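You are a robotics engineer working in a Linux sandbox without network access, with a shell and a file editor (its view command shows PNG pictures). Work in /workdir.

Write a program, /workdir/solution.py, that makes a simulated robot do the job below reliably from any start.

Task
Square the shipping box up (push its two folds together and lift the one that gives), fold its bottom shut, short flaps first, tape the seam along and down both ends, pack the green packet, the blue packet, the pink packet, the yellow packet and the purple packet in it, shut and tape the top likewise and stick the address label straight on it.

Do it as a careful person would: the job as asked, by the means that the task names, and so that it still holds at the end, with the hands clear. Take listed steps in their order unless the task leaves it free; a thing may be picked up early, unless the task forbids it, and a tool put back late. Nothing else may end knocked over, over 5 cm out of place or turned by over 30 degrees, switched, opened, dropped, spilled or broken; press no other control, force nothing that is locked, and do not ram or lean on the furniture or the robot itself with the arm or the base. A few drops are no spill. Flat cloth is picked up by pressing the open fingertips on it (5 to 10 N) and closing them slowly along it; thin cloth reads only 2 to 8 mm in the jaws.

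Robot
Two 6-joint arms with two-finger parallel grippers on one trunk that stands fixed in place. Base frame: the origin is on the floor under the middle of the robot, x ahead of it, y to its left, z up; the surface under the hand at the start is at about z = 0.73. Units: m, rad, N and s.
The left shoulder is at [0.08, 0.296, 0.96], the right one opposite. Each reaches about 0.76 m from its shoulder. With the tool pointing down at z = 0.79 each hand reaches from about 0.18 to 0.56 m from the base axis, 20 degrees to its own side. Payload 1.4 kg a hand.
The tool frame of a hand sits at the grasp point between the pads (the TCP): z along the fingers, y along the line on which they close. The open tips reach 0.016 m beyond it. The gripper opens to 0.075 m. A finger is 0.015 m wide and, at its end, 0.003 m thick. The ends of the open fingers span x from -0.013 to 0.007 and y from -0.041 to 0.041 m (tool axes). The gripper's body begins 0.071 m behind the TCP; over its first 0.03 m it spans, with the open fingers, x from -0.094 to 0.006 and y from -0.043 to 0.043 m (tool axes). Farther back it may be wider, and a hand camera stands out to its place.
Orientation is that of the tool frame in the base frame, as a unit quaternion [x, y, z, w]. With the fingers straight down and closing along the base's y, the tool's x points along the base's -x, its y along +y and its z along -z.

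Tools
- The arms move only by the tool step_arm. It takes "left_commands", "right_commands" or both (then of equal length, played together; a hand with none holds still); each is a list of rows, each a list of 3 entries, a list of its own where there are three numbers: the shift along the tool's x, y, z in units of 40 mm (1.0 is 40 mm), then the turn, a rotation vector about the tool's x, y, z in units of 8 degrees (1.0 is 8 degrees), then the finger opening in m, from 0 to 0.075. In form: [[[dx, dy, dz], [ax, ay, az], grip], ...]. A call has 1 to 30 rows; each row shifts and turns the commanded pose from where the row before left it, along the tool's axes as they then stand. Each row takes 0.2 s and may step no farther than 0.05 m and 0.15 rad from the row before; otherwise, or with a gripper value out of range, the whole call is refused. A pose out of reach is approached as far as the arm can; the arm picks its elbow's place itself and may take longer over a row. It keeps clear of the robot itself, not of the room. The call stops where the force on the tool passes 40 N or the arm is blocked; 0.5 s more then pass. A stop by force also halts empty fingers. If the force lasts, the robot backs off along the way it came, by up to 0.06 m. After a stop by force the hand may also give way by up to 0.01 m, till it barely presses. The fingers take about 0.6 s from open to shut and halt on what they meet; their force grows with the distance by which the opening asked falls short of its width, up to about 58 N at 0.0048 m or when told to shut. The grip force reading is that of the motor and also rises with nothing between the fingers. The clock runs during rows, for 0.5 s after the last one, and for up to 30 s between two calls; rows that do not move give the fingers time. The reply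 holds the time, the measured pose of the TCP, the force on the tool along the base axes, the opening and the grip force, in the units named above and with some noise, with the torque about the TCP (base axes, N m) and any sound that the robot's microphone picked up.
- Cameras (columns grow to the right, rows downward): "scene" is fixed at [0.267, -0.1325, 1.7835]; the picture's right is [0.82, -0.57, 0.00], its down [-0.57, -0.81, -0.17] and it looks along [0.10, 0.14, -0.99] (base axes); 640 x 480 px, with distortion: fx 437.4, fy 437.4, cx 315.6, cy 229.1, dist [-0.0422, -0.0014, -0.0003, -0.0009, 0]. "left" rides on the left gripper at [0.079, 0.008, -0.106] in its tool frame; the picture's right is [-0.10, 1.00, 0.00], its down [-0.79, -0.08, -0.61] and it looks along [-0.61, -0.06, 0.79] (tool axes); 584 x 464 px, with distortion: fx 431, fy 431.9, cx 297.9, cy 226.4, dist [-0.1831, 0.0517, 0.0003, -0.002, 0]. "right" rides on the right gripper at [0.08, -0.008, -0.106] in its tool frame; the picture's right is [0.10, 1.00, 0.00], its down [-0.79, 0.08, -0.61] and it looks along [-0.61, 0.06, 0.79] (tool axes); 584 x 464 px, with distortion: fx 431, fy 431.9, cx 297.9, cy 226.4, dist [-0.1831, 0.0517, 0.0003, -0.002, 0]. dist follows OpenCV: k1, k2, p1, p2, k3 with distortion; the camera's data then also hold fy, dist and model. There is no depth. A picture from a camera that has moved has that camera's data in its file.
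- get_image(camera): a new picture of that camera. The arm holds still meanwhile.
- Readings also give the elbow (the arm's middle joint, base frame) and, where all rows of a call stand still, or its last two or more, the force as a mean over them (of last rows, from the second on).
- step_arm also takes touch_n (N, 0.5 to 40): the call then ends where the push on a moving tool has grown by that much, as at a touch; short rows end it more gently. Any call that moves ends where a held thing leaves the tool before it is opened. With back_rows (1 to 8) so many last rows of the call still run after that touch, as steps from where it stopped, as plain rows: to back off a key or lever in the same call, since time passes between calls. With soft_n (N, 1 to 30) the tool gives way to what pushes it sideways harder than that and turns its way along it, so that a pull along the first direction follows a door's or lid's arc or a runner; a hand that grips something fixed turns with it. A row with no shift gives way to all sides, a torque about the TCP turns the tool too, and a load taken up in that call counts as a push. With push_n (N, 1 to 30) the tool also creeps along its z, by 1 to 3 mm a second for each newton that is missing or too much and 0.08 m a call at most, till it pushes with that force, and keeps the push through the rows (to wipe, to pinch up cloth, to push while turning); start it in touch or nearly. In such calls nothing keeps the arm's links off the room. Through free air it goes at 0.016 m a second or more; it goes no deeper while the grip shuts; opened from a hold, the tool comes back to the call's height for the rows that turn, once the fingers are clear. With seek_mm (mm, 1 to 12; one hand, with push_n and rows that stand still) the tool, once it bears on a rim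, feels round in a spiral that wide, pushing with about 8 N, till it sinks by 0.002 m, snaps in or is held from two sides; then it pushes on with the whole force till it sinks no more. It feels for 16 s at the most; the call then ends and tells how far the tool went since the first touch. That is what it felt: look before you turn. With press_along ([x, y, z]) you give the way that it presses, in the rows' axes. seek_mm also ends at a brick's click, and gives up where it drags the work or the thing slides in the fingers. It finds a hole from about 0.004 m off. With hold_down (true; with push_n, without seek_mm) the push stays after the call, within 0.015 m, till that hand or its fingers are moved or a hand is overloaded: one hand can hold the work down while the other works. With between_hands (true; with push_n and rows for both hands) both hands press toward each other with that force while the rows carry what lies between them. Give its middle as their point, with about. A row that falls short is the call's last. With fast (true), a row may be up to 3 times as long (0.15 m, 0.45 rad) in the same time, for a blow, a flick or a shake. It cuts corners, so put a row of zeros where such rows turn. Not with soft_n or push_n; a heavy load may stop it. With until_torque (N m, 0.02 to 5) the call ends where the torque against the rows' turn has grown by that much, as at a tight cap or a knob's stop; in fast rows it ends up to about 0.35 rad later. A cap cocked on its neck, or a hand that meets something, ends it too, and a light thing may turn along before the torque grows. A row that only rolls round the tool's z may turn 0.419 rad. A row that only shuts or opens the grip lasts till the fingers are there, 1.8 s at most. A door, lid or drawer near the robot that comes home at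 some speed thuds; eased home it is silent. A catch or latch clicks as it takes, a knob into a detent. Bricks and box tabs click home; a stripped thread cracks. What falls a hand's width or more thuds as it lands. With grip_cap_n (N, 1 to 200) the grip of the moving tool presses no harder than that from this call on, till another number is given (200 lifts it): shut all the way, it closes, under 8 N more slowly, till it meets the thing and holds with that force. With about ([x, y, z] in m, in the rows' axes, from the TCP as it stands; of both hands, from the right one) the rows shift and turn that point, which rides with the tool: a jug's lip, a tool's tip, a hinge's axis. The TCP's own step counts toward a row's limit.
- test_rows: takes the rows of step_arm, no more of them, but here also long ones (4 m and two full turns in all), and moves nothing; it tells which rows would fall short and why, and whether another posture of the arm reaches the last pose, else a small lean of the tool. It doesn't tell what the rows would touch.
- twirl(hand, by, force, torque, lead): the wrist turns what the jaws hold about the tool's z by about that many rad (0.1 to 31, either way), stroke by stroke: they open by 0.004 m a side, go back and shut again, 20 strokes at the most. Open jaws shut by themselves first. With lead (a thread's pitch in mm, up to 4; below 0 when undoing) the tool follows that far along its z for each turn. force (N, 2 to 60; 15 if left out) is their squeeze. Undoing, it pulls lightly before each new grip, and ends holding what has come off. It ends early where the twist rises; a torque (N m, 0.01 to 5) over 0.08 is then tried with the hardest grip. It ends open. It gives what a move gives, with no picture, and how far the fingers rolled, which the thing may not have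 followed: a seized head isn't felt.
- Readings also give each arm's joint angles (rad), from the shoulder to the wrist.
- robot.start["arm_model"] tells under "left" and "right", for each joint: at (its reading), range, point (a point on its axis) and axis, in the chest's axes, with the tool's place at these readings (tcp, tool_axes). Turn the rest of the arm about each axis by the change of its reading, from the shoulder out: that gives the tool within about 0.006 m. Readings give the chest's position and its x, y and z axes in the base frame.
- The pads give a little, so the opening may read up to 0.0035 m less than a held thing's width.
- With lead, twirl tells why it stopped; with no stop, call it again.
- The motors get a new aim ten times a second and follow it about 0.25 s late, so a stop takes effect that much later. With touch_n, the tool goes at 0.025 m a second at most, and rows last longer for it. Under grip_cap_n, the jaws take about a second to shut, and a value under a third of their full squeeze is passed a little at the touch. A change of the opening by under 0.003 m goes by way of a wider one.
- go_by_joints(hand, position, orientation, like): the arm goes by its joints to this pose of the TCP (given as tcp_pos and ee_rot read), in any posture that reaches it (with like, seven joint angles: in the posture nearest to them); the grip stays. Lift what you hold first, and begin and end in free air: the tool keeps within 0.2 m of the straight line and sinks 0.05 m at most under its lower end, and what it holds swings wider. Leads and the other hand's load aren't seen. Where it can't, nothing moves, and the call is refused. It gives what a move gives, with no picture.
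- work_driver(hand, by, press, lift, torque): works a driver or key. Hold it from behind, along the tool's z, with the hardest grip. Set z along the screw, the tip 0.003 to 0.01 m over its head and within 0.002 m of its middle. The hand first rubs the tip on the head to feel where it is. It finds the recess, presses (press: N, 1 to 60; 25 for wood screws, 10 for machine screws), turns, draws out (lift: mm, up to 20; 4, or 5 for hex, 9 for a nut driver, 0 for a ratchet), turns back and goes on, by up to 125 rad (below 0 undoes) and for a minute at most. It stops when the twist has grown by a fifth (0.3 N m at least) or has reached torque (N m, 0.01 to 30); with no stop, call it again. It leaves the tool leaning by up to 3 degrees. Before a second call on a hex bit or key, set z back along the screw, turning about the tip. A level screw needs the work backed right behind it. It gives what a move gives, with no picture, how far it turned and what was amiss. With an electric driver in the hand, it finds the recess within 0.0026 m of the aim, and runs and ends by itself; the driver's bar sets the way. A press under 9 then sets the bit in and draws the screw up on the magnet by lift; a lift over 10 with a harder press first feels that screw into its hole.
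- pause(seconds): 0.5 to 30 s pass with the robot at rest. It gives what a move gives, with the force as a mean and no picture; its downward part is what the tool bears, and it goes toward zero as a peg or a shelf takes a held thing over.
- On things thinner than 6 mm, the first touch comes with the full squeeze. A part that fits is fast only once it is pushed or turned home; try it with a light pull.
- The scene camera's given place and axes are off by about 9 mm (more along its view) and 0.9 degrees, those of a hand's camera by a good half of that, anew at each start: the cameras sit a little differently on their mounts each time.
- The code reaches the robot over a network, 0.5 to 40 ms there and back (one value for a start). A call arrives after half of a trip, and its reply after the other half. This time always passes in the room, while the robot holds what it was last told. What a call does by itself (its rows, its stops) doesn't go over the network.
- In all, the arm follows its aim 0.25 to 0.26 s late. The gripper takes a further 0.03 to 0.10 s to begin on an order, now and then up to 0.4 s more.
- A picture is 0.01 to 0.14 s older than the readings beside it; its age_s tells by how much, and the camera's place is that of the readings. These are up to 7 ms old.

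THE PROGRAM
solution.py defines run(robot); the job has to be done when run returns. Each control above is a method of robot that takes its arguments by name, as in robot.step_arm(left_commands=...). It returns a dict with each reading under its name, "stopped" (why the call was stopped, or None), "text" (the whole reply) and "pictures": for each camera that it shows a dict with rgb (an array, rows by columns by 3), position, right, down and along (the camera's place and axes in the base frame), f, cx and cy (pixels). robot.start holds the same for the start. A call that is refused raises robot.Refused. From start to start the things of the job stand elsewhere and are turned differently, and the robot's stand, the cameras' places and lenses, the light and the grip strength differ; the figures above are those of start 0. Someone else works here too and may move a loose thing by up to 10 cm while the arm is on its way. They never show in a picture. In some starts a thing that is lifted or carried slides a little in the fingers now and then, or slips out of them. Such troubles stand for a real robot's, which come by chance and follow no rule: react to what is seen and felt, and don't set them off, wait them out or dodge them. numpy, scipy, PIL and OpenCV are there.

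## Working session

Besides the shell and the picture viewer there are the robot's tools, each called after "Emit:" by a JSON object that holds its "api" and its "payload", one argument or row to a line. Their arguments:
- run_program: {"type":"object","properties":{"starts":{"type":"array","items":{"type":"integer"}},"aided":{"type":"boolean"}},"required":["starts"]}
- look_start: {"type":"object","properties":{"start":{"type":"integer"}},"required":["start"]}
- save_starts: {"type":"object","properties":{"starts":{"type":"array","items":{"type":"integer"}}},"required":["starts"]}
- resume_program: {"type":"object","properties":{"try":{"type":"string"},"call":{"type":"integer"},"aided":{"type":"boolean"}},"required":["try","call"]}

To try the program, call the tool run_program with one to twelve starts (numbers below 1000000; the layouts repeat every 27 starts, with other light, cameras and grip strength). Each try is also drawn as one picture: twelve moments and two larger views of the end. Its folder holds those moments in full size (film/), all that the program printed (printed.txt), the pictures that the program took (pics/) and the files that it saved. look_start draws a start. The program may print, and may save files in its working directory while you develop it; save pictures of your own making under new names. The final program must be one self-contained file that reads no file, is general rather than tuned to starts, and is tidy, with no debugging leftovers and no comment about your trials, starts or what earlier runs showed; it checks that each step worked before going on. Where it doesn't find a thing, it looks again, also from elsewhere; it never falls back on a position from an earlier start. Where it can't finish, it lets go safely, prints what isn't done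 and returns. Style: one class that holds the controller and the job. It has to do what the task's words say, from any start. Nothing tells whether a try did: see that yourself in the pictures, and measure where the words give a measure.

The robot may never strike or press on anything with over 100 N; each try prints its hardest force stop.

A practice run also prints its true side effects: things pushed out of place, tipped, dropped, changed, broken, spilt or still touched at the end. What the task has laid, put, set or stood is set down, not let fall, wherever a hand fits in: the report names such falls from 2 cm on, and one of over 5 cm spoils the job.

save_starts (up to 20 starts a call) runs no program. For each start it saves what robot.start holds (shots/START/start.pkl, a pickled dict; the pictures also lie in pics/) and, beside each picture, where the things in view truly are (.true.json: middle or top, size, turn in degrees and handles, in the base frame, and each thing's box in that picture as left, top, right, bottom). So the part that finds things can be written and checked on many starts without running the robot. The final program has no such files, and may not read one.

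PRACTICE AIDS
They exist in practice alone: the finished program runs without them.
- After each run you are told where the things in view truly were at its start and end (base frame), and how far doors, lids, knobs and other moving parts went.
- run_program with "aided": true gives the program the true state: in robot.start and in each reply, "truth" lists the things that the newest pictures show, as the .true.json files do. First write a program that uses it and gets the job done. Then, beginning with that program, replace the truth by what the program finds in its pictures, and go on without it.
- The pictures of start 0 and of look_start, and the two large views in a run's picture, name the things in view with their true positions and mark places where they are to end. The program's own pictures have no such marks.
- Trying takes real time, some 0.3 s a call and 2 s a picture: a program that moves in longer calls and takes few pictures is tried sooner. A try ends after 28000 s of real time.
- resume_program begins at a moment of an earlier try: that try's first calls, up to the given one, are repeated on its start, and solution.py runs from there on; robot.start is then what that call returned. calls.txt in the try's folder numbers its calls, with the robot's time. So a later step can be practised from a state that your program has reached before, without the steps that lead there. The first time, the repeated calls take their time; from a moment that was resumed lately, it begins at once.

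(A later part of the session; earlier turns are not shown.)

Emit:
{"api": "run_program", "payload": {
  "starts": [10,13,17,20,22,24,1,2],
  "aided": true
}}

```text
start 10: the program ran to its end; ended at 1067 s after 418 calls; force stops 0; side effects: none; picture: runs/057_start10/film.png
truly, at the start (base frame, m): shipping box middle [0.448, 0.154, 0.732], turned -89.0 degrees; green packet middle [0.727, 0.265, 0.746], turned 171.0 degrees; shipping box inside top [0.403, 0.153, 0.818], turned -89.0 degrees; blue packet middle [0.646, 0.144, 0.745], turned 86.0 degrees; pink packet middle [0.761, -0.199, 0.742], turned 50.0 degrees; yellow packet middle [0.658, -0.013, 0.744], turned -122.0 degrees; purple packet middle [0.479, -0.19, 0.742], turned -159.0 degrees; address label middle [0.579, -0.197, 0.805], turned -87.0 degrees; shipping box left bottom flap middle [0.357, 0.187, 0.739], turned to 0.0 degrees (shut 90.0, open 0.0); shipping box front bottom flap middle [0.354, 0.152, 0.732], turned to 0.0 degrees (shut 90.0, open 0.0); shipping box left wall middle [0.447, 0.189, 0.739], turned to 2.0 degrees (shut 90.0, open 0.0); shipping box left top flap middle [0.537, 0.19, 0.739], turned to 0.0 degrees (shut 90.0, open 0.0); shipping box front top flap middle [0.542, 0.155, 0.732], turned to 0.0 degrees (shut 90.0, open 0.0); shipping box back bottom flap middle [0.357, -0.018, 0.742], turned to 0.0 degrees (shut 90.0, open 0.0); shipping box back wall middle [0.451, -0.016, 0.742], turned to 178.0 degrees (shut 90.0, open 0.0); shipping box right bottom flap middle [0.362, -0.053, 0.735], turned to -0.0 degrees (shut 90.0, open 0.0)
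truly, at the end (base frame, m): shipping box middle [0.357, 0.106, 0.866], turned -150.0 degrees; green packet middle [0.727, 0.265, 0.746], turned 171.0 degrees; shipping box inside top [0.4, 0.031, 0.911], turned -150.0 degrees; blue packet middle [0.646, 0.144, 0.745], turned 86.0 degrees; pink packet middle [0.761, -0.199, 0.742], turned 50.0 degrees; yellow packet middle [0.658, -0.013, 0.744], turned -122.0 degrees; purple packet middle [0.487, -0.212, 0.742], turned -135.0 degrees; address label middle [0.579, -0.197, 0.805], turned -87.0 degrees; shipping box front bottom flap middle [0.374, 0.076, 0.943], turned to 53.4 degrees (shut 90.0, open 0.0); shipping box left bottom flap middle [0.468, 0.07, 0.911], turned to 92.3 degrees (shut 90.0, open 0.0); red tape gun middle [0.528, 0.446, 0.759], turned 5.0 degrees; shipping box right bottom flap middle [0.332, -0.008, 0.915], turned to 87.8 degrees (shut 90.0, open 0.0); shipping box right wall middle [0.294, -0.03, 0.866], turned to 89.6 degrees (shut 90.0, open 0.0); shipping box back bottom flap middle [0.426, -0.015, 0.943], turned to 53.4 degrees (shut 90.0, open 0.0)
truly, parts that move: shipping box left bottom flap turns from 90 (shut) to 0 (open) degrees: 0 at the start, 0 to 153.1 on the way, 92.3 at the end; shipping box front bottom flap turns from 90 (shut) to 0 (open) degrees: 0 at the start, -0.9 to 90.3 on the way, 53.4 at the end; shipping box left wall turns from 90 (shut) to 0 (open) degrees: 2 at the start, 2 to 135 on the way, 89.6 at the end; shipping box left top flap turns from 90 (shut) to 0 (open) degrees: 0 at the start, -0.9 to 0 on the way, -0.2 at the end; shipping box front top flap turns from 90 (shut) to 0 (open) degrees: 0 at the start, -0.9 to 1.2 on the way, 0.9 at the end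; shipping box back bottom flap turns from 90 (shut) to 0 (open) degrees: 0 at the start, -1.2 to 90.3 on the way, 53.4 at the end; shipping box back wall turns from 90 (shut) to 0 (open) degrees: 178 at the start, 45 to 178 on the way, 90.4 at the end; shipping box right bottom flap turns from 90 (shut) to 0 (open) degrees: -0 at the start, -0 to 142 on the way, 87.8 at the end
squaring the box: the box doesn't stay square
squaring the box: the box doesn't stay square
sealing the bottom: stopped in row 8 (left hand): the arm was blocked; the commanded pose is now the measured one
sealing the bottom: stopped in row 8 (left hand): the arm was blocked; the commanded pose is now the measured one
sealing the bottom: stopped in row 8 (left hand): the arm was blocked; the commanded pose is now the measured one
sealing the bottom: stopped in row 8 (left hand): the arm was blocked; the commanded pose is now the measured one
sealing the bottom: the long flaps catch on the short ones
sealing the bottom: the long flaps catch on the short ones
sealing the bottom: the long flaps catch on the short ones
Not done: sealing the bottom, laying the tape gun down, turning the box over, packing the green packet, packing the blue packet, packing the pink packet, packing the yellow packet, packing the purple packet, sealing the top, laying the tape gun down, sticking the label

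start 13: the program ran to its end; ended at 947 s after 402 calls; force stops 0; side effects: yellow packet was let fall 3 cm into its place; picture: runs/057_start13/film.png
truly, at the start (base frame, m): shipping box middle [0.415, 0.285, 0.732], turned -90.0 degrees; green packet middle [0.61, 0.37, 0.746], turned -87.0 degrees; shipping box inside top [0.37, 0.285, 0.818], turned -90.0 degrees; blue packet middle [0.61, 0.25, 0.745], turned -92.0 degrees; pink packet middle [0.635, 0.131, 0.742], turned 154.0 degrees; yellow packet middle [0.625, 0.037, 0.744], turned -66.0 degrees; purple packet middle [0.335, -0.147, 0.742], turned 44.0 degrees; address label middle [0.48, -0.1, 0.805], turned -90.0 degrees; red rag middle [0.505, -0.538, 0.747]; shipping box left bottom flap middle [0.325, 0.32, 0.739], turned to 0.0 degrees (shut 90.0, open 0.0); shipping box front bottom flap middle [0.321, 0.285, 0.732], turned to 0.0 degrees (shut 90.0, open 0.0); shipping box left wall middle [0.415, 0.32, 0.739], turned to 2.0 degrees (shut 90.0, open 0.0); shipping box back bottom flap middle [0.321, 0.115, 0.742], turned to 0.0 degrees (shut 90.0, open 0.0); shipping box back wall middle [0.415, 0.115, 0.742], turned to 178.0 degrees (shut 90.0, open 0.0); white rag tray middle [0.635, -0.535, 0.742], turned -90.0 degrees; shipping box left top flap middle [0.505, 0.32, 0.739], turned to 0.0 degrees (shut 90.0, open 0.0)
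truly, at the end (base frame, m): shipping box middle [0.379, 0.215, 0.782], turned 37.0 degrees; address label middle [0.406, 0.166, 0.835], turned -54.0 degrees; shipping box front top flap middle [0.405, 0.18, 0.833], turned to 90.2 degrees (shut 90.0, open 0.0); shipping box right top flap middle [0.493, 0.192, 0.829], turned to 90.6 degrees (shut 90.0, open 0.0); shipping box left top flap middle [0.367, 0.097, 0.829], turned to 90.0 degrees (shut 90.0, open 0.0); red tape gun middle [0.47, 0.505, 0.759], turned 11.0 degrees; tub's lid middle [0.04, 0.748, 1.048], turned 90.0 degrees; shipping box back top flap middle [0.455, 0.109, 0.833], turned to 90.1 degrees (shut 90.0, open 0.0); small tub middle [0.04, 0.748, 1.0], turned 90.0 degrees; red rag middle [0.505, -0.538, 0.747]; shipping box right wall middle [0.528, 0.217, 0.782], turned to 90.6 degrees (shut 90.0, open 0.0); shipping box left wall middle [0.332, 0.072, 0.782], turned to 90.6 degrees (shut 90.0, open 0.0)
truly, parts that move: shipping box left bottom flap turns from 90 (shut) to 0 (open) degrees: 0 at the start, 0 to 148.2 on the way, 89.7 at the end; shipping box front bottom flap turns from 90 (shut) to 0 (open) degrees: 0 at the start, -0.5 to 90.3 on the way, 90 at the end; shipping box left wall turns from 90 (shut) to 0 (open) degrees: 2 at the start, 2 to 135 on the way, 90.6 at the end; shipping box back bottom flap turns from 90 (shut) to 0 (open) degrees: 0 at the start, 0 to 90.3 on the way, 90 at the end; shipping box back wall turns from 90 (shut) to 0 (open) degrees: 178 at the start, 45 to 178 on the way, 89.4 at the end; shipping box left top flap turns from 90 (shut) to 0 (open) degrees: 0 at the start, 0 to 147.5 on the way, 90 at the end; shipping box front top flap turns from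 90 (shut) to 0 (open) degrees: 0 at the start, -0.9 to 90.3 on the way, 90.2 at the end; shipping box back top flap turns from 90 (shut) to 0 (open) degrees: 0 at the start, 0 to 90.3 on the way, 90.1 at the end
The box is packed, taped and labelled.

start 17: the program ran to its end; ended at 1337 s after 536 calls; force stops 0; side effects: none; picture: runs/057_start17/film.png
truly, at the start (base frame, m): shipping box middle [0.467, 0.214, 0.732], turned -103.0 degrees; green packet middle [0.677, 0.261, 0.746], turned 17.0 degrees; shipping box inside top [0.424, 0.224, 0.818], turned -103.0 degrees; blue packet middle [0.694, 0.149, 0.745], turned -117.0 degrees; pink packet middle [0.646, 0.041, 0.742], turned -80.0 degrees; yellow packet middle [0.668, -0.068, 0.744], turned -148.0 degrees; purple packet middle [0.394, -0.186, 0.742], turned 33.0 degrees; address label middle [0.507, -0.175, 0.805], turned -81.0 degrees; shipping box left bottom flap middle [0.387, 0.268, 0.739], turned to 0.0 degrees (shut 90.0, open 0.0); shipping box front bottom flap middle [0.376, 0.234, 0.732], turned to 0.0 degrees (shut 90.0, open 0.0); shipping box left wall middle [0.475, 0.248, 0.739], turned to 2.0 degrees (shut 90.0, open 0.0); shipping box back bottom flap middle [0.338, 0.069, 0.742], turned to 0.0 degrees (shut 90.0, open 0.0); red rag middle [0.555, -0.638, 0.747]; shipping box right bottom flap middle [0.335, 0.034, 0.735], turned to -0.0 degrees (shut 90.0, open 0.0); shipping box back wall middle [0.43, 0.048, 0.742], turned to 178.0 degrees (shut 90.0, open 0.0); shipping box left top flap middle [0.563, 0.229, 0.739], turned to 0.0 degrees (shut 90.0, open 0.0)
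truly, at the end (base frame, m): shipping box middle [0.396, 0.151, 0.782], turned 32.0 degrees; yellow packet middle [0.415, 0.103, 0.782], turned 127.0 degrees; address label middle [0.507, -0.175, 0.805], turned -81.0 degrees; small tub middle [0.09, 0.648, 1.0], turned 90.0 degrees; shipping box front top flap middle [0.414, 0.122, 0.859], turned to 53.4 degrees (shut 90.0, open 0.0); shipping box right top flap middle [0.505, 0.118, 0.829], turned to 90.4 degrees (shut 90.0, open 0.0); shipping box left top flap middle [0.373, 0.033, 0.829], turned to 90.3 degrees (shut 90.0, open 0.0)
truly, parts that move: shipping box left bottom flap turns from 90 (shut) to 0 (open) degrees: 0 at the start, 0 to 149.3 on the way, 89.7 at the end; shipping box front bottom flap turns from 90 (shut) to 0 (open) degrees: 0 at the start, -1.4 to 90.3 on the way, 90 at the end; shipping box left wall turns from 90 (shut) to 0 (open) degrees: 2 at the start, 2 to 135 on the way, 92 at the end; shipping box back bottom flap turns from 90 (shut) to 0 (open) degrees: 0 at the start, -1.5 to 90.3 on the way, 90 at the end; shipping box right bottom flap turns from 90 (shut) to 0 (open) degrees: -0 at the start, -0 to 149.4 on the way, 89.7 at the end; shipping box back wall turns from 90 (shut) to 0 (open) degrees: 178 at the start, 45 to 178 on the way, 88 at the end; shipping box left top flap turns from 90 (shut) to 0 (open) degrees: 0 at the start, -0.7 to 149.5 on the way, 90.3 at the end; shipping box front top flap turns from 90 (shut) to 0 (open) degrees: 0 at the start, 0 to 90.3 on the way, 53.4 at the end
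packing the blue packet: a pose is out of the right arm's reach
packing the pink packet: the fingers have missed the pink packet
packing the yellow packet: a pose is out of the left arm's reach
sealing the top: a pose is out of reach
sealing the top: a pose is out of reach
sealing the top: a pose is out of reach
sealing the top: a pose is out of reach
sealing the top: the long flaps catch on the short ones
sealing the top: the long flaps catch on the short ones
sealing the top: the long flaps catch on the short ones
Not done: sealing the top, laying the tape gun down, sticking the label

start 20: the program ran to its end; ended at 1245 s after 536 calls; force stops 1, the hardest at 40 N; side effects: parcel front top is still touched; picture: runs/057_start20/film.png
truly, at the start (base frame, m): shipping box middle [0.465, 0.235, 0.732], turned -90.0 degrees; green packet middle [0.691, 0.31, 0.746], turned -61.0 degrees; shipping box inside top [0.42, 0.235, 0.818], turned -90.0 degrees; blue packet middle [0.679, 0.186, 0.745], turned -25.0 degrees; pink packet middle [0.657, 0.088, 0.742], turned -86.0 degrees; yellow packet middle [0.694, -0.023, 0.744], turned -129.0 degrees; purple packet middle [0.368, -0.111, 0.742], turned -108.0 degrees; address label middle [0.53, -0.15, 0.805], turned -90.0 degrees; shipping box left bottom flap middle [0.375, 0.27, 0.739], turned to 0.0 degrees (shut 90.0, open 0.0); shipping box front bottom flap middle [0.371, 0.235, 0.732], turned to 0.0 degrees (shut 90.0, open 0.0); shipping box left wall middle [0.465, 0.27, 0.739], turned to 2.0 degrees (shut 90.0, open 0.0); shipping box back bottom flap middle [0.371, 0.065, 0.742], turned to 0.0 degrees (shut 90.0, open 0.0); shipping box right bottom flap middle [0.375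, 0.03, 0.735], turned to -0.0 degrees (shut 90.0, open 0.0); shipping box back wall middle [0.465, 0.065, 0.742], turned to 178.0 degrees (shut 90.0, open 0.0); shipping box left top flap middle [0.555, 0.27, 0.739], turned to 0.0 degrees (shut 90.0, open 0.0); shipping box right wall middle [0.465, 0.03, 0.735], turned to 2.0 degrees (shut 90.0, open 0.0)
truly, at the end (base frame, m): shipping box middle [0.194, 0.024, 0.757], turned 90.0 degrees; green packet middle [0.404, 0.089, 0.746], turned -84.0 degrees; shipping box inside top [0.291, 0.025, 0.742], turned 90.0 degrees; blue packet middle [0.679, 0.186, 0.745], turned -25.0 degrees; pink packet middle [0.657, 0.088, 0.742], turned -86.0 degrees; yellow packet middle [0.694, -0.023, 0.744], turned -129.0 degrees; purple packet middle [0.364, -0.135, 0.742], turned -92.0 degrees; address label middle [0.53, -0.15, 0.805], turned -90.0 degrees; tub's lid middle [0.09, 0.698, 1.048], turned 90.0 degrees; shipping box right top flap middle [0.247, 0.143, 0.869], turned to 1.3 degrees (shut 90.0, open 0.0); shipping box left top flap middle [0.249, -0.099, 0.87], turned to 1.0 degrees (shut 90.0, open 0.0); small tub middle [0.09, 0.698, 1.0], turned 90.0 degrees; shipping box left wall middle [0.278, -0.1, 0.785], turned to 91.9 degrees (shut 90.0, open 0.0); shipping box right wall middle [0.276, 0.144, 0.784], turned to 91.9 degrees (shut 90.0, open 0.0); shipping box back top flap middle [0.322, 0.02, 0.897], turned to 10.6 degrees (shut 90.0, open 0.0); red tape gun middle [0.524, 0.454, 0.759], turned 9.0 degrees
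truly, parts that move: shipping box left bottom flap turns from 90 (shut) to 0 (open) degrees: 0 at the start, 0 to 147.4 on the way, 89.7 at the end; shipping box front bottom flap turns from 90 (shut) to 0 (open) degrees: 0 at the start, -1.1 to 90.3 on the way, 88.8 at the end; shipping box left wall turns from 90 (shut) to 0 (open) degrees: 2 at the start, 2 to 135 on the way, 91.9 at the end; shipping box back bottom flap turns from 90 (shut) to 0 (open) degrees: 0 at the start, -1.5 to 90.3 on the way, 86.7 at the end; shipping box right bottom flap turns from 90 (shut) to 0 (open) degrees: -0 at the start, -0 to 146.7 on the way, 89.7 at the end; shipping box back wall turns from 90 (shut) to 0 (open) degrees: 178 at the start, 45 to 178 on the way, 88.1 at the end; shipping box left top flap turns from 90 (shut) to 0 (open) degrees: 0 at the start, -1.4 to 1.8 on the way, 1 at the end; shipping box right wall turns from 90 (shut) to 0 (open) degrees: 2 at the start, 2 to 135 on the way, 91.9 at the end
sealing the bottom: stopped in row 11 (left hand): the force on the tool passed its limit at 40 N (the readings are from after the stop); the commanded pose is now the measured one
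packing the blue packet: the box isn't in sight
packing the blue packet: the box isn't in sight
packing the blue packet: the box isn't in sight
packing the blue packet: the box isn't in sight
packing the blue packet: the box isn't in sight
packing the blue packet: the box isn't in sight
packing the blue packet: the box isn't in sight
Not done: packing the blue packet, packing the pink packet, packing the yellow packet, packing the purple packet, sealing the top, laying the tape gun down, sticking the label

start 22: the program ran to its end; ended at 643 s after 282 calls; force stops 0; side effects: none; picture: runs/057_start22/film.png
truly, at the start (base frame, m): shipping box middle [0.411, 0.156, 0.732], turned -83.0 degrees; green packet middle [0.679, 0.279, 0.746], turned -82.0 degrees; shipping box inside top [0.367, 0.151, 0.818], turned -83.0 degrees; blue packet middle [0.686, 0.167, 0.745], turned -100.0 degrees; pink packet middle [0.671, 0.071, 0.742], turned -2.0 degrees; yellow packet middle [0.703, -0.078, 0.744], turned 161.0 degrees; purple packet middle [0.421, -0.203, 0.742], turned -27.0 degrees; address label middle [0.523, -0.191, 0.805], turned -96.0 degrees; shipping box left bottom flap middle [0.318, 0.18, 0.739], turned to 0.0 degrees (shut 90.0, open 0.0); shipping box front bottom flap middle [0.318, 0.145, 0.732], turned to 0.0 degrees (shut 90.0, open 0.0); shipping box left wall middle [0.407, 0.191, 0.739], turned to 2.0 degrees (shut 90.0, open 0.0); red rag middle [0.555, -0.638, 0.747]; shipping box back bottom flap middle [0.339, -0.024, 0.742], turned to 0.0 degrees (shut 90.0, open 0.0); shipping box left top flap middle [0.496, 0.202, 0.739], turned to 0.0 degrees (shut 90.0, open 0.0); shipping box back wall middle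 [0.432, -0.012, 0.742], turned to 178.0 degrees (shut 90.0, open 0.0); shipping box front top flap middle [0.505, 0.168, 0.732], turned to 0.0 degrees (shut 90.0, open 0.0)
truly, at the end (base frame, m): shipping box middle [0.25, 0.104, 0.782], turned 79.0 degrees; green packet middle [0.277, 0.102, 0.751], turned 79.0 degrees; shipping box inside top [0.335, 0.089, 0.738], turned 79.0 degrees; blue packet middle [0.392, 0.072, 0.752], turned 79.0 degrees; pink packet middle [0.67, 0.254, 0.742], turned 12.0 degrees; yellow packet middle [0.703, -0.078, 0.744], turned 161.0 degrees; purple packet middle [0.421, -0.203, 0.742], turned -27.0 degrees; address label middle [0.523, -0.191, 0.805], turned -96.0 degrees; shipping box right top flap middle [0.357, 0.205, 0.872], turned to -0.1 degrees (shut 90.0, open 0.0); small tub middle [0.09, 0.648, 1.0], turned 90.0 degrees; shipping box front top flap middle [0.25, 0.104, 0.876], turned to 1.0 degrees (shut 90.0, open 0.0); shipping box right wall middle [0.357, 0.205, 0.782], turned to 92.1 degrees (shut 90.0, open 0.0); shipping box back top flap middle [0.419, 0.066, 0.876], turned to -0.1 degrees (shut 90.0, open 0.0); shipping box left top flap middle [0.312, -0.034, 0.872], turned to 0.5 degrees (shut 90.0, open 0.0); shipping box right bottom flap middle [0.347, 0.163, 0.736], turned to 89.9 degrees (shut 90.0, open 0.0)
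truly, parts that move: shipping box left bottom flap turns from 90 (shut) to 0 (open) degrees: 0 at the start, 0 to 148.6 on the way, 89.9 at the end; shipping box front bottom flap turns from 90 (shut) to 0 (open) degrees: 0 at the start, -0.4 to 90.3 on the way, 90.2 at the end; shipping box left wall turns from 90 (shut) to 0 (open) degrees: 2 at the start, 2 to 135 on the way, 92.1 at the end; shipping box back bottom flap turns from 90 (shut) to 0 (open) degrees: 0 at the start, 0 to 90.3 on the way, 90.1 at the end; shipping box left top flap turns from 90 (shut) to 0 (open) degrees: 0 at the start, 0 to 0.5 on the way, 0.5 at the end; shipping box back wall turns from 90 (shut) to 0 (open) degrees: 178 at the start, 45 to 178 on the way, 87.9 at the end; shipping box front top flap turns from 90 (shut) to 0 (open) degrees: 0 at the start, -0.1 to 1.9 on the way, 1 at the end; shipping box back top flap turns from 90 (shut) to 0 (open) degrees: 0 at the start, -2.7 to 0 on the way, -0.1 at the end
packing the pink packet: a pose is out of the left arm's reach
packing the pink packet: a pose is out of the left arm's reach
packing the pink packet: a pose is out of the left arm's reach
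packing the pink packet: a pose is out of the left arm's reach
packing the pink packet: a pose is out of the left arm's reach
packing the pink packet: a pose is out of the left arm's reach
packing the pink packet: a pose is out of the left arm's reach
Not done: packing the pink packet, packing the yellow packet, packing the purple packet, sealing the top, laying the tape gun down, sticking the label

start 24: the program ran to its end; ended at 1722 s after 624 calls; force stops 1, the hardest at 43 N; side effects: none; picture: runs/057_start24/film.png
truly, at the start (base frame, m): shipping box middle [0.421, 0.274, 0.732], turned -79.0 degrees; green packet middle [0.663, 0.337, 0.746], turned -76.0 degrees; shipping box inside top [0.377, 0.265, 0.818], turned -79.0 degrees; blue packet middle [0.651, 0.215, 0.745], turned -156.0 degrees; pink packet middle [0.697, -0.019, 0.742], turned 49.0 degrees; yellow packet middle [0.677, 0.115, 0.744], turned 107.0 degrees; purple packet middle [0.387, -0.095, 0.742], turned 50.0 degrees; address label middle [0.523, -0.092, 0.805], turned -91.0 degrees; red rag middle [0.555, -0.538, 0.747]; shipping box left bottom flap middle [0.326, 0.291, 0.739], turned to 0.0 degrees (shut 90.0, open 0.0); shipping box front bottom flap middle [0.329, 0.256, 0.732], turned to 0.0 degrees (shut 90.0, open 0.0); shipping box left wall middle [0.414, 0.308, 0.739], turned to 2.0 degrees (shut 90.0, open 0.0); shipping box back bottom flap middle [0.361, 0.089, 0.742], turned to 0.0 degrees (shut 90.0, open 0.0); shipping box left top flap middle [0.503, 0.325, 0.739], turned to 0.0 degrees (shut 90.0, open 0.0); shipping box back wall middle [0.453, 0.107, 0.742], turned to 178.0 degrees (shut 90.0, open 0.0); shipping box front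 top flap middle [0.513, 0.291, 0.732], turned to 0.0 degrees (shut 90.0, open 0.0)
truly, at the end (base frame, m): shipping box middle [0.398, 0.039, 0.866], turned 27.0 degrees; green packet middle [0.663, 0.337, 0.746], turned -76.0 degrees; shipping box inside top [0.359, 0.116, 0.911], turned 27.0 degrees; blue packet middle [0.651, 0.215, 0.745], turned -156.0 degrees; pink packet middle [0.697, -0.019, 0.742], turned 49.0 degrees; yellow packet middle [0.677, 0.115, 0.744], turned 107.0 degrees; purple packet middle [0.441, -0.147, 0.742], turned 23.0 degrees; address label middle [0.523, -0.092, 0.805], turned -91.0 degrees; shipping box back bottom flap middle [0.324, 0.195, 0.96], turned to 0.8 degrees (shut 90.0, open 0.0); shipping box back wall middle [0.323, 0.195, 0.866], turned to 91.7 degrees (shut 90.0, open 0.0); shipping box right bottom flap middle [0.461, 0.168, 0.955], turned to 12.1 degrees (shut 90.0, open 0.0); shipping box left bottom flap middle [0.269, 0.07, 0.952], turned to 26.3 degrees (shut 90.0, open 0.0); shipping box right wall middle [0.469, 0.173, 0.866], turned to 88.3 degrees (shut 90.0, open 0.0); shipping box back top flap middle [0.324, 0.194, 0.773], turned to 1.7 degrees (shut 90.0, open 0.0); tub's lid middle [0.09, 0.748, 1.048], turned 90.0 degrees; small tub middle [0.09, 0.748, 1.0], turned 90.0 degrees
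truly, parts that move: shipping box left bottom flap turns from 90 (shut) to 0 (open) degrees: 0 at the start, 0 to 51.6 on the way, 26.3 at the end; shipping box front bottom flap turns from 90 (shut) to 0 (open) degrees: 0 at the start, -22.4 to 0.2 on the way, -11.5 at the end; shipping box left wall turns from 90 (shut) to 0 (open) degrees: 2 at the start, 2 to 135 on the way, 88.3 at the end; shipping box back bottom flap turns from 90 (shut) to 0 (open) degrees: 0 at the start, -1.8 to 0.9 on the way, 0.8 at the end; shipping box left top flap turns from 90 (shut) to 0 (open) degrees: 0 at the start, -0.8 to 1.4 on the way, 0.7 at the end; shipping box back wall turns from 90 (shut) to 0 (open) degrees: 178 at the start, 45 to 178 on the way, 91.7 at the end; shipping box front top flap turns from 90 (shut) to 0 (open) degrees: 0 at the start, -2.1 to 1.2 on the way, -0.3 at the end; shipping box back top flap turns from 90 (shut) to 0 (open) degrees: 0 at the start, -1.4 to 1.7 on the way, 1.7 at the end
squaring the box: no free way for the left arm
squaring the box: the box doesn't stay square
squaring the box: the box doesn't stay square
squaring the box: the box doesn't stay square
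sealing the bottom: stopped in row 27 (left hand): the force on the tool passed its limit at 43 N (the readings are from after the stop); the commanded pose is now the measured one
sealing the bottom: the box doesn't get to its place
sealing the bottom: the box isn't in sight
sealing the bottom: the box isn't in sight
sealing the bottom: not where it was: box
sealing the bottom: not where it was: box
sealing the bottom: not where it was: box
Not done: sealing the bottom, laying the tape gun down, turning the box over, packing the green packet, packing the blue packet, packing the pink packet, packing the yellow packet, packing the purple packet, sealing the top, laying the tape gun down, sticking the label

start 1: the program ran to its end; ended at 844 s after 346 calls; force stops 0; side effects: none; picture: runs/057_start1/film.png
truly, at the start (base frame, m): shipping box middle [0.365, 0.185, 0.732], turned -90.0 degrees; green packet middle [0.57, 0.216, 0.746], turned 122.0 degrees; shipping box inside top [0.32, 0.185, 0.818], turned -90.0 degrees; blue packet middle [0.581, 0.106, 0.745], turned -4.0 degrees; pink packet middle [0.605, 0.025, 0.742], turned -71.0 degrees; yellow packet middle [0.564, -0.117, 0.744], turned 83.0 degrees; purple packet middle [0.222, -0.171, 0.742], turned 108.0 degrees; address label middle [0.43, -0.2, 0.805], turned -90.0 degrees; shipping box left bottom flap middle [0.275, 0.22, 0.739], turned to 0.0 degrees (shut 90.0, open 0.0); shipping box left wall middle [0.365, 0.22, 0.739], turned to 2.0 degrees (shut 90.0, open 0.0); shipping box front bottom flap middle [0.271, 0.185, 0.732], turned to 0.0 degrees (shut 90.0, open 0.0); shipping box left top flap middle [0.455, 0.22, 0.739], turned to 0.0 degrees (shut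 90.0, open 0.0); shipping box front top flap middle [0.459, 0.185, 0.732], turned to 0.0 degrees (shut 90.0, open 0.0); red tape gun middle [0.424, 0.409, 0.759], turned 10.0 degrees; shipping box back bottom flap middle [0.271, 0.015, 0.742], turned to 0.0 degrees (shut 90.0, open 0.0); shipping box back wall middle [0.365, 0.015, 0.742], turned to 178.0 degrees (shut 90.0, open 0.0)
truly, at the end (base frame, m): shipping box middle [0.355, 0.1, 0.866], turned -157.0 degrees; green packet middle [0.57, 0.216, 0.746], turned 122.0 degrees; shipping box inside top [0.389, 0.02, 0.911], turned -157.0 degrees; blue packet middle [0.581, 0.106, 0.745], turned -4.0 degrees; pink packet middle [0.605, 0.025, 0.742], turned -71.0 degrees; yellow packet middle [0.564, -0.117, 0.744], turned 83.0 degrees; purple packet middle [0.222, -0.171, 0.742], turned 108.0 degrees; address label middle [0.43, -0.2, 0.805], turned -90.0 degrees; red tape gun middle [0.424, 0.409, 0.759], turned 11.0 degrees; shipping box front bottom flap middle [0.368, 0.068, 0.943], turned to 53.4 degrees (shut 90.0, open 0.0); shipping box left bottom flap middle [0.458, 0.051, 0.913], turned to 91.0 degrees (shut 90.0, open 0.0); label feeder middle [0.456, -0.2, 0.767], turned -90.0 degrees; shipping box back bottom flap middle [0.404, -0.03, 0.943], turned to 53.4 degrees (shut 90.0, open 0.0); shipping box right bottom flap middle [0.314, -0.013, 0.914], turned to 88.9 degrees (shut 90.0, open 0.0); shipping box back wall middle [0.417, -0.062, 0.866], turned to 92.1 degrees (shut 90.0, open 0.0); shipping box right wall middle [0.274, -0.029, 0.866], turned to 87.9 degrees (shut 90.0, open 0.0)
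truly, parts that move: shipping box left bottom flap turns from 90 (shut) to 0 (open) degrees: 0 at the start, 0 to 151 on the way, 91 at the end; shipping box left wall turns from 90 (shut) to 0 (open) degrees: 2 at the start, 2 to 135 on the way, 87.9 at the end; shipping box front bottom flap turns from 90 (shut) to 0 (open) degrees: 0 at the start, -0.3 to 90.3 on the way, 53.4 at the end; shipping box left top flap turns from 90 (shut) to 0 (open) degrees: 0 at the start, 0 to 0 on the way, 0 at the end; shipping box front top flap turns from 90 (shut) to 0 (open) degrees: 0 at the start, 0 to 1.1 on the way, 0.5 at the end; shipping box back bottom flap turns from 90 (shut) to 0 (open) degrees: 0 at the start, 0 to 90.3 on the way, 53.4 at the end; shipping box back wall turns from 90 (shut) to 0 (open) degrees: 178 at the start, 45 to 178 on the way, 92.1 at the end; shipping box back top flap turns from 90 (shut) to 0 (open) degrees: 0 at the start, -0.2 to 5 on the way, 1.3 at the end
squaring the box: not where it was: purple
sealing the bottom: the left arm can't get there
sealing the bottom: stopped in row 8 (left hand): the arm was blocked; the commanded pose is now the measured one
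sealing the bottom: stopped in row 8 (left hand): the arm was blocked; the commanded pose is now the measured one
sealing the bottom: stopped in row 8 (left hand): the arm was blocked; the commanded pose is now the measured one
sealing the bottom: the long flaps catch on the short ones
sealing the bottom: the long flaps catch on the short ones
sealing the bottom: the long flaps catch on the short ones
Not done: sealing the bottom, laying the tape gun down, turning the box over, packing the green packet, packing the blue packet, packing the pink packet, packing the yellow packet, packing the purple packet, sealing the top, laying the tape gun down, sticking the label

start 2: the program ran to its end; ended at 1163 s after 478 calls; force stops 1, the hardest at 40 N; side effects: yellow packet was let fall 3 cm into its place; picture: runs/057_start2/film.png
truly, at the start (base frame, m): shipping box middle [0.492, 0.249, 0.732], turned -95.0 degrees; green packet middle [0.677, 0.343, 0.746], turned -101.0 degrees; shipping box inside top [0.448, 0.253, 0.818], turned -95.0 degrees; blue packet middle [0.683, 0.221, 0.745], turned -145.0 degrees; pink packet middle [0.641, -0.158, 0.742], turned -95.0 degrees; yellow packet middle [0.664, -0.052, 0.744], turned 37.0 degrees; purple packet middle [0.403, -0.128, 0.742], turned 137.0 degrees; address label middle [0.516, -0.13, 0.805], turned -89.0 degrees; shipping box left bottom flap middle [0.406, 0.292, 0.739], turned to 0.0 degrees (shut 90.0, open 0.0); shipping box front bottom flap middle [0.399, 0.257, 0.732], turned to 0.0 degrees (shut 90.0, open 0.0); shipping box back bottom flap middle [0.384, 0.088, 0.742], turned to 0.0 degrees (shut 90.0, open 0.0); shipping box left wall middle [0.495, 0.284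, 0.739], turned to 2.0 degrees (shut 90.0, open 0.0); red rag middle [0.555, -0.588, 0.747]; shipping box right bottom flap middle [0.384, 0.052, 0.735], turned to -0.0 degrees (shut 90.0, open 0.0); shipping box back wall middle [0.477, 0.08, 0.742], turned to 178.0 degrees (shut 90.0, open 0.0); shipping box left top flap middle [0.585, 0.276, 0.739], turned to 0.0 degrees (shut 90.0, open 0.0)
truly, at the end (base frame, m): shipping box middle [0.374, 0.206, 0.782], turned 33.0 degrees; address label middle [0.393, 0.161, 0.835], turned -57.0 degrees; shipping box front top flap middle [0.398, 0.17, 0.833], turned to 90.2 degrees (shut 90.0, open 0.0); shipping box right top flap middle [0.485, 0.176, 0.829], turned to 90.0 degrees (shut 90.0, open 0.0); shipping box left top flap middle [0.355, 0.087, 0.829], turned to 90.0 degrees (shut 90.0, open 0.0); shipping box back top flap middle [0.442, 0.094, 0.833], turned to 90.1 degrees (shut 90.0, open 0.0); shipping box right wall middle [0.522, 0.199, 0.782], turned to 91.8 degrees (shut 90.0, open 0.0); shipping box left wall middle [0.318, 0.065, 0.782], turned to 91.8 degrees (shut 90.0, open 0.0)
truly, parts that move: shipping box left bottom flap turns from 90 (shut) to 0 (open) degrees: 0 at the start, 0 to 149.7 on the way, 89.8 at the end; shipping box front bottom flap turns from 90 (shut) to 0 (open) degrees: 0 at the start, -0.4 to 90.3 on the way, 90 at the end; shipping box back bottom flap turns from 90 (shut) to 0 (open) degrees: 0 at the start, 0 to 90.3 on the way, 90 at the end; shipping box left wall turns from 90 (shut) to 0 (open) degrees: 2 at the start, 2 to 135 on the way, 91.8 at the end; shipping box right bottom flap turns from 90 (shut) to 0 (open) degrees: -0 at the start, -0 to 150.2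 on the way, 89.7 at the end; shipping box back wall turns from 90 (shut) to 0 (open) degrees: 178 at the start, 45 to 178 on the way, 88.2 at the end; shipping box left top flap turns from 90 (shut) to 0 (open) degrees: 0 at the start, 0 to 148.5 on the way, 90 at the end; shipping box front top flap turns from 90 (shut) to 0 (open) degrees: 0 at the start, 0 to 90.3 on the way, 90.2 at the end
packing the yellow packet: stopped in row 6 (left hand): the force on the tool passed its limit at 40 N (the readings are from after the stop); the commanded pose is now the measured one
The box is packed, taped and labelled.
```

```bash
cd /workdir; cat dev/lg.sh; grep -n -E "STEP|SETBACK|RECOVER|APPROACH|SPOT|bend|VEER|SIGHT" runs/057_start10/log.txt | cut -c1-230 | head -90
```

```text
#!/bin/bash
# lg.sh run start from to [grep -v pattern]
awk -v a=$3 -v b=$4 '{n=substr($1,2)+0; if(n>=a&&n<=b)print}' /workdir/runs/$1_start$2/log.txt | grep -v "seen 0.0" | grep -vE "${5:-@@}" | sed -E 's/\[ +/[/g; s/\. / /g; s/\.\]/]/g; s/ +/ /g; s/0\.([0-9]{2,3})/.\1/g' | cut -c1-${W:-210}
1:#0 STEP 0 finding the things t=0 cpu=0
39:#58 STEP 1 squaring the box t=70 cpu=16
42:#59 APPROACH take_gun gun left 1.00 [ 22.94   0.52   0.   -25.91]
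63:#72 APPROACH slide_flat box left 1.00 [-0.03 -0.04 15.    0.    0.  ] right 1.00 [-0.03 -0.28 15.   20.    0.  ]
78:#82 APPROACH open_box box left 1.50  right 1.50 
104:#93 APPROACH open_box box left 1.50  right 1.50 
131:#105 APPROACH open_box box left 1.50  right 1.50 
158:#116 APPROACH open_box box left 1.50  right 1.50 
177:#124 SETBACK the box doesn't stay square square < stand_on_top
178:#124 RECOVER True False
189:#130 APPROACH open_box box left 1.50  right 1.50 
216:#141 APPROACH open_box box left 1.50  right 1.50 
235:#149 APPROACH open_box box left 1.50  right 1.50 
256:#157 APPROACH open_box box left 1.50  right 1.50 
277:#165 SETBACK the box doesn't stay square square < stand_on_top
278:#165 RECOVER True False
289:#171 APPROACH open_box box left 1.50  right 1.50 
310:#179 SPOT roll_box 1.00 [ 0.391  0.148 89.563] room 1.09 {'right': 1.0, 'left': 1.0} 1.2s
311:#179 APPROACH carry_box box right 1.00 [ 0.  0. 20.] left 1.00 [ 99.63 -16.08 -42.  ]
326:#186 STEP 2 sealing the bottom t=418 cpu=67
330:#187 APPROACH fold_short box right 1.00 [174.94   6.27  46.4   40.52  21.57   2.87  -2.91   3.41] left 1.00 [137.23  37.54  49.14  35.32  23.73 -18.64 -10.26  -9.93]
337:#191     bend left 142
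338:#191     bend right 141
354:#201 SPOT bring_box 0.79 [ 0.389  0.099 33.012] room 1.00 {'right': 0.8, 'left': 0.79, 'hold': 1.0} 22.7s
355:#201 APPROACH steer box right 1.00 [ -0.01 -51.67]
380:#212 APPROACH fold_long box right 0.74 [ 0.08 50.63 42.   60.1  11.77] left 0.80 [ 70.75  25.96  48.91  27.82  -0.05 -31.22  39.54  27.58]
387:#216     bend left 47
388:#216     bend right 44
391:#217     bend left 85
392:#217     bend right 86
400:#224 VEER 0 room 1.50
401:#224 APPROACH take_gun gun left 0.71 
416:#236 SIGHT shift 2.9 turned 0.1 true piv -1.2 roller off [-1.  3. -1.]
419:#237 SETBACK stopped in row 8 (left hand): the arm was blocked; the commanded pose is now the measured one heed_stop < send < move < tape_seam < seal
420:#237 RECOVER True True
443:#254 VEER 0 room 1.50
444:#254 APPROACH take_gun gun left 0.82 
457:#266 SIGHT shift 5.0 turned 0.7 true piv -1.1 roller off [-1.  4.  2.]
460:#267 SETBACK stopped in row 8 (left hand): the arm was blocked; the commanded pose is now the measured one heed_stop < send < move < tape_seam < seal
461:#267 RECOVER True True
484:#284 VEER 0 room 1.50
485:#284 APPROACH take_gun gun left 0.70 
505:#303 SIGHT shift 11.6 turned -3.7 true piv 0.9 roller off [0. 4. 7.]
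508:#304 SETBACK stopped in row 8 (left hand): the arm was blocked; the commanded pose is now the measured one heed_stop < send < move < tape_seam < seal
509:#304 RECOVER True True
532:#321 VEER 0 room 1.50
533:#321 APPROACH take_gun gun left 0.61 
545:#332 SIGHT shift 2.4 turned 0.5 true piv -0.8 roller off [-0.  2.  2.]
548:#333 SETBACK stopped in row 8 (left hand): the arm was blocked; the commanded pose is now the measured one heed_stop < send < move < tape_seam < seal
549:#333 RECOVER False True
571:#348 SPOT bring_box 0.79 [ 0.392  0.082 32.702] room 1.18 {'right': 0.8, 'left': 0.79, 'hold': 1.0} 25.9s
572:#348 APPROACH carry_box box right 1.00 [ 73.49 -19.12  38.44] left 1.00 [-28.27  19.29  24.71]
586:#355 APPROACH fold_long box right 0.81 [ 0.08 53.93 44.06 65.4  23.05] left 0.78 [137.09 -39.92  54.82  38.29 -14.76   7.9   40.11  -8.8 ]
592:#359     bend left 56
593:#359     bend right 61
596:#360 SETBACK the long flaps catch on the short ones fold_long < seal
597:#360 RECOVER True False
611:#366 SPOT bring_box 0.42 [ 0.389  0.058 30.464] room 1.02 {'right': 0.42, 'left': 0.59, 'hold': 1.0} 71.8s
612:#366 APPROACH carry_box box right 1.00 [ 63.75 -31.99  33.62] left 1.00 [-40.71  11.21  14.33]
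625:#373 APPROACH fold_long box right 0.43 [ 0.04 54.   48.51 81.06 15.74] left 0.62 [ 32.93  -7.03  44.56  38.98  11.9   22.81 -45.    26.44]
631:#377     bend left 53
632:#377     bend right 59
635:#378 SETBACK the long flaps catch on the short ones fold_long < seal
636:#378 RECOVER True False
650:#384 SPOT bring_box 0.43 [ 0.389  0.046 32.458] room 0.99 {'right': 0.43, 'left': 0.62, 'hold': 1.0} 71.2s
651:#384 APPROACH carry_box box right 1.00 [ 66.96 -16.29  26.68] left 1.00 [-25.55  21.54  25.68]
664:#391 APPROACH fold_long box right 0.43 [ 0.04 54.   45.15 60.04 21.7 ] left 0.64 [ 96.39  14.48  41.89  49.21  33.1  -24.49 -23.55  13.19]
670:#395     bend left 53
671:#395     bend right 61
674:#396 SETBACK the long flaps catch on the short ones fold_long < seal
675:#396 RECOVER False False
684:#401 STEP 3 putting the gun back t=1042 cpu=369
690:#402 APPROACH take_gun gun left 1.00 [20.]
715:#418 STEP 4 clearing the hands t=1067 cpu=375
```

```bash
cd /workdir; W=260 dev/lg.sh 057 10 232 240; echo; W=260 dev/lg.sh 057 10 355 361; echo;  W=230 dev/lg.sh 057 10 82 124 " see "
```

```text
#232 take_gun 567.0 |l [.475 .614 .811] e[-3 -2 -3] 0.5d F[-1 -0 1] g21.7/52 
#232 T box [.397 .105 .866] d[-1 3 -0] rot[0 -0 -1] skew 90 93 90 90 90 gun slip [-3 -1 -5]
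#233 travel 574.9 |l [.376 .069 1.306] e[-2 -1 -0] 1.0d F[-1 2 0] g21.7/51 
#234 travel 579.1 |l [.257 -.017 1.168] e[-0 -2 1] 0.7d F[0 -1 -1] g21.7/51 
#236 SIGHT shift 2.9 turned 0.1 true piv -1.2 roller off [-1 3 -1]
#237 tape_seam 583.2 |l [.254 -.01 1.03 ] e[-5 6 -30] 6.2d F[3 -5 1] g21.7/51 stopped in row 8 (left hand): the arm was blocked; the commanded pose is now the measured one stopped in row 8 (left hand): the arm was blocked; the commanded pose is now the measure
#237 T box [.397 .105 .866] d[-1 2 -0] rot[-0 -0 -1] skew 90 93 89 81 81 gun slip [-1 3 1] roller [-143 29 -82]
#237 SETBACK stopped in row 8 (left hand): the arm was blocked; the commanded pose is now the measured one heed_stop < send < move < tape_seam < seal
#237 RECOVER True True
#238 recover 584.7 |l [.254 -.01 1.03 ] e[-0 -0 -0] 0.1d F[0 0 0] g21.7/51 
#238 T box [.397 .105 .866] d[-1 2 -0] rot[-0 -0 -1] skew 90 93 89 81 81 gun slip [-1 3 1]
#239 back_off 586.0 |l [.241 .008 1.045] e[0 1 -6] 0.9d F[-3 3 2] g21.7/51 
#239 T box [.397 .105 .866] d[-1 3 -0] rot[0 -0 -1] skew 90 93 89 80 81 gun slip [0 2 2]
#240 travel 586.8 |l [.241 .007 1.053] e[1 1 2] 0.4d F[-1 1 0] g21.7/51 

#355 see box 1 0.0 SURE merit 2.50 seen 1.00 off [3 -1 0] err [-1 -2 0] rot[-0 0 -0] skew 90/90
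#355 see box 1 0.0 SURE merit 2.25 seen .99 off [-8 -9 0] err [-1 -2 0] rot[-0 0 -0] skew 90/90
#355 see pink 1 .01 no merit 1.08 seen .26 off [0 -1 0] err [0 1 0] -0
#355 T box [.396 .083 .866] d[1 2 -0] rot[0 -0 0] skew 90 92 87 53 50
#355 APPROACH fold_long box right .81 [.08 53.93 44.06 65.4 23.05] left .78 [137.09 -39.92 54.82 38.29 -14.76 7.9 4.11 -8.8 ]
#356 travel 870.4 |r [.488 .069 .985] e[-1 0 -5] 0.5d F[0 -0 0] g0.0/35 
#357 travel 873.7 |l [.436 .176 .99 ] e[0 0 -1] 0.3d F[-1 -0 -0] g0.1/37 
#358 see box 1 0.0 SURE merit 2.35 seen .79 off [0 0 0] err [-0 -2 0] rot[0 0 0] skew 90/90
#359 fold_long 876.9 |l [.447 .155 .969] e[4 -8 -6] 1.5d F[1 -1 -1] g0.1/37 |r [.456 .099 .97 ] e[-25 18 -3] 4.6d F[-2 1 -1] g0.0/35 
#359 T box [.393 .084 .866] d[-2 3 -0] rot[-0 -0 0] skew 89 92 89 62 64
#359 bend left 56
#359 bend right 61
#360 fold_long 878.4 |l [.447 .155 1.026] e[0 -1 -2] 0.1d F[-1 1 0] g0.1/37 |r [.452 .101 1.031] e[-4 2 1] 0.9d F[0 -0 -1] g0.0/35 
#360 T box [.394 .083 .866] d[-1 2 -0] rot[0 -0 -0] skew 89 92 88 53 53
#360 SETBACK the long flaps catch on the short ones fold_long < seal
#360 RECOVER True False
#361 recover 879.9 |l [.447 .154 1.024] e[-0 -1 -2] 0.2d F[-0 0 0] g20.0/0 |r [.451 .101 1.031] e[-1 0 -0] 0.2d F[-0 -0 -0] g20.1/0 
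#361 T box [.394 .083 .866] d[-1 2 -0] rot[0 -0 -0] skew 89 92 88 53 53

#82 T box [.399 .199 .737] d[1 1 0] rot[0 0 -0] skew 2 0 -0 0 0 bl[11 -234 8] 9/0
#82 APPROACH open_box box left 1.50 right 1.50 
#83 travel 137.8 |l [.44 .419 .773] e[3 1 -1] 0.9d F[-1 -0 -0] g0.0/30 
#84 travel 141.2 |r [.349 -.023 .771] e[-3 -2 -1] 0.5d F[1 2 -3] g0.1/34 
#86 pop_open 144.3 |l [.436 .419 .747] e[-1 1 2] 0.5d F[-0 -1 -3] g0.0/30 |r [.343 -.028 .745] e[-10 -6 0] 2.0d F[3 5 -9] g0.1/35 
#86 T box [.399 .199 .737] d[1 1 0] rot[0 -0 -0] skew 2 0 -0 0 0
#87 pop_open 146.8 |l [.431 .396 .75 ] e[-5 -13 3] 2.6d F[-1 -3 0] g0.0/30 |r [.346 -.021 .746] e[-8 -9 -4] 2.7d F[3 9 -4] g0.1/35 
#87 T box [.397 .184 .737] d[-1 -13 1] rot[0 0 1] skew 2 0 -0 0 0
#88 pop_open 148.1 |l [.439 .401 .778] e[4 -8 1] 1.3d F[-2 -5 2] g0.0/30 |r [.352 -.014 .772] e[-2 -1 -4] 0.7d F[-0 5 4] g0.1/35 
#88 T box [.405 .192 .763] d[6 -6 26] rot[0 -1 0] skew 2 0 -0 0 0
#89 pop_open 149.2 |l [.437 .399 .781] e[2 -10 3] 1.6d F[-3 -10 1] g0.0/30 |r [.351 -.013 .773] e[-3 -1 -3] 0.6d F[1 9 3] g0.1/35 
#89 T box [.404 .192 .765] d[5 -6 28] rot[1 -1 0] skew 2 0 -0 0 0
#90 pop_open 154.2 |l [.43 .392 .801] e[-1 5 -4] 0.7d F[-2 -12 0] g0.0/30 |r [.346 -.019 .804] e[-9 -11 -12] 3.7d F[1 11 4] g0.1/35 
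#90 T box [.397 .185 .79 ] d[-1 -12 53] rot[-1 1 1] skew 2 0 -0 0 0
#91 pop_open 156.6 |l [.438 .421 .751] e[0 1 1] 0.1d F[-0 -0 -1] g0.0/30 |r [.347 -.026 .75 ] e[-6 -2 -3] 0.9d F[-0 -1 2] g0.1/35 
#91 T box [0.4 .194 .737] d[2 -4 1] rot[0 0 0] skew 2 0 -0 0 0
#92 pop_open 157.7 |l [.437 .42 .782] e[-1 -0 -1] 0.1d F[-0 0 1] g0.0/30 |r [.351 -.023 .782] e[-1 1 -0] 0.5d F[-1 -1 1] g0.1/34 
#92 T box [0.4 .194 .737] d[2 -4 1] rot[0 0 0] skew 2 0 -0 0 0
#93 T box [0.4 .194 .737] d[1 1 1] rot[0 0 -0] skew 2 0 -0 0 0 bl[14 -232 8] 8/0
#93 APPROACH open_box box left 1.50 right 1.50 
#94 travel 161.9 |l [.434 .412 .772] e[-2 -1 -1] 0.4d F[-0 -0 0] g0.0/30 
#95 travel 162.6 |r [.356 -.025 .773] e[-0 1 1] 0.4d F[-0 -1 1] g0.1/34 
#97 pop_open 165.8 |l [.435 .413 .747] e[-1 -1 1] 0.3d F[-0 -1 -3] g0.0/30 |r [.349 -.03 .745] e[-7 -4 1] 1.3d F[2 3 -6] g0.1/35 
#97 T box [0.4 .194 .737] d[1 1 0] rot[0 -0 -0] skew 2 0 -0 0 0
#98 pop_open 168.3 |l [.435 .405 .749] e[0 1 2] 0.7d F[-1 -6 -1] g0.0/30 |r [.356 -.015 .754] e[-1 3 2] 0.6d F[1 5 -1] g0.1/35 
#98 T box [0.4 .195 .737] d[1 2 0] rot[0 -0 -0] skew 2 0 -0 0 0
#99 pop_open 169.6 |l [.433 .401 .775] e[-2 -3 -2] 0.8d F[-1 -6 1] g0.0/30 |r [.354 -.017 .777] e[-3 1 -2] 0.5d F[1 5 2] g0.1/34 
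#99 T box [.398 .192 .759] d[-1 -1 23] rot[2 9 -1] skew 2 0 -0 0 0
#100 pop_open 171.0 |l [.433 .399 .778] e[-1 -5 1] 0.9d F[-2 -11 1] g0.0/30 |r [.355 -.016 .778] e[-2 2 0] 0.3d F[1 10 2] g0.1/34 
#100 T box [.399 .192 .761] d[-1 -1 24] rot[3 9 -1] skew 2 0 -0 0 0
#101 pop_open 175.9 |l [.425 .387 .805] e[-5 5 -0] 1.1d F[-1 -13 -0] g0.0/30 |r [.364 -.007 .826] e[5 7 11] 3.3d F[-0 8 1] g0.1/35 
#101 T box [0.4 .191 0.8 ] d[-0 -1 64] rot[13 -2 2] skew 41 0 -0 0 0
#102 open_box 179.3 |l [.412 .273 .872] e[1 -0 -4] 0.2d F[-1 -3 2] g0.0/30 |r [.375 .088 .914] e[-3 -6 1] 1.1d F[2 6 -3] g0.1/34 
#102 T box [.398 .179 .879] d[-2 -13 143] rot[31 -6 -1] skew 135 0 -0 0 0
#103 open_box 187.8 
#103 T box [.398 .18 .879] d[-1 -13 143] rot[31 -6 -1] skew 135 0 -0 0 0
#104 open_box 191.4 |l [.423 .341 .769] e[-1 -1 -1] 0.4d F[-0 1 1] g0.0/30 |r [.365 .025 .956] e[-0 -1 -1] 0.4d F[-0 -1 1] g0.1/35 
#104 T box [.393 .173 .819] d[-7 -20 82] rot[-0 -0 -1] skew 92 0 -0 0 0
#105 T box [.393 .173 .819] d[-2 -16 2] rot[0 0 -0] skew 92 0 -0 0 0 bl[41 -235 8] 9/0 ye[-109 -283 7] -19/0
#105 APPROACH open_box box left 1.50 right 1.50 
#106 travel 194.2 |l [.423 .347 .77 ] e[-1 -0 -2] 0.3d F[-1 0 1] g0.0/30 
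#107 travel 194.9 |r [.359 .034 .952] e[-0 -0 2] 0.3d F[0 1 -1] g0.1/34 
#109 open_box 199.3 |l [.409 .307 .794] e[-11 -18 6] 5.1d F[0 0 1] g0.0/30 |r [.36 .049 .918] e[0 14 7] 3.2d F[-1 -1 1] g0.1/35 
#109 T box [.393 .174 .818] d[-2 -15 1] rot[-0 0 -0] skew 93 0 -0 0 0
#110 open_box 201.9 |l [.416 .292 .874] e[6 18 -3] 3.8d F[-2 -10 -3] g0.0/30 |r [.365 .066 .904] e[-7 -29 -9] 6.5d F[3 11 -5] g0.1/35 
#110 T box [.388 .153 .828] d[-7 -36 11] rot[8 -2 -2] skew 124 0 -0 0 0
#111 open_box 210.4 
#111 T box [.388 .152 .828] d[-7 -37 11] rot[9 -2 -2] skew 125 0 -0 0 0
#112 open_box 214.0 |l [.424 .355 .769] e[-2 -1 -1] 0.5d F[-0 1 1] g0.0/30 |r [.358 .042 .955] e[-3 1 -1] 0.5d F[-0 -1 1] g0.1/35 
#112 T box [.383 .127 .819] d[-12 -62 1] rot[0 -0 -2] skew 92 0 -0 0 0
#114 travel 218.9 |r [.27 -.397 1.074] e[-4 -2 -2] 0.8d F[0 1 -0] g0.1/35 
#115 travel 222.3 |l [.243 .397 1.067] e[-2 -3 1] 0.1d F[1 1 -1] g0.0/30 
#116 T box [.383 .126 .819] d[-7 -28 5] rot[0 0 -0] skew 92 0 -0 0 0 bl[95 -232 8] 11/0 ye[-53 -284 7] -17/0
#116 APPROACH open_box box left 1.50 right 1.50 
#117 travel 226.7 |l [.427 .322 .772] e[0 -0 -0] 0.6d F[-0 -0 0] g0.0/30 
#118 travel 229.7 |r [.343 -.014 .942] e[-5 -1 -1] 0.5d F[1 1 -1] g0.1/35 
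#120 open_box 233.9 |l [.411 .269 .798] e[-6 -17 10] 4.2d F[-0 0 1] g0.0/30 |r [.344 .001 .912] e[-2 11 3] 2.6d F[-0 -1 2] g0.1/35 
#120 T box [.384 .128 .818] d[-3 -17 2] rot[-0 0 -0] skew 93 0 -0 0 0
#121 open_box 236.2 |l [.421 .268 .875] e[12 15 -1] 4.1d F[-3 -9 -2] g0.0/30 |r [.356 .046 0.9 ] e[-10 -29 -13] 6.9d F[3 11 -4] g0.1/34 
#121 T box [.386 .127 .828] d[-1 -18 12] rot[9 -2 -3] skew 128 0 -0 0 0
#122 open_box 244.8 
#122 T box [.385 .127 .829] d[-1 -18 13] rot[10 -2 -3] skew 129 0 -0 0 0
#123 open_box 248.3 |l [.423 .317 .767] e[-1 -1 -3] 0.5d F[-0 1 1] g0.0/30 |r [.348 .005 .955] e[-2 0 -1] 0.4d F[-1 -2 1] g0.1/35 
#123 T box [.375 .099 .819] d[-12 -46 2] rot[0 -0 -2] skew 92 0 -0 0 0
#124 T box [.375 .099 .819] d[-5 -24 4] rot[-0 -0 -1] skew 92 0 -0 0 0 ye[-20 -287 7] -16/0
#124 SETBACK the box doesn't stay square square < stand_on_top
#124 RECOVER True False
```

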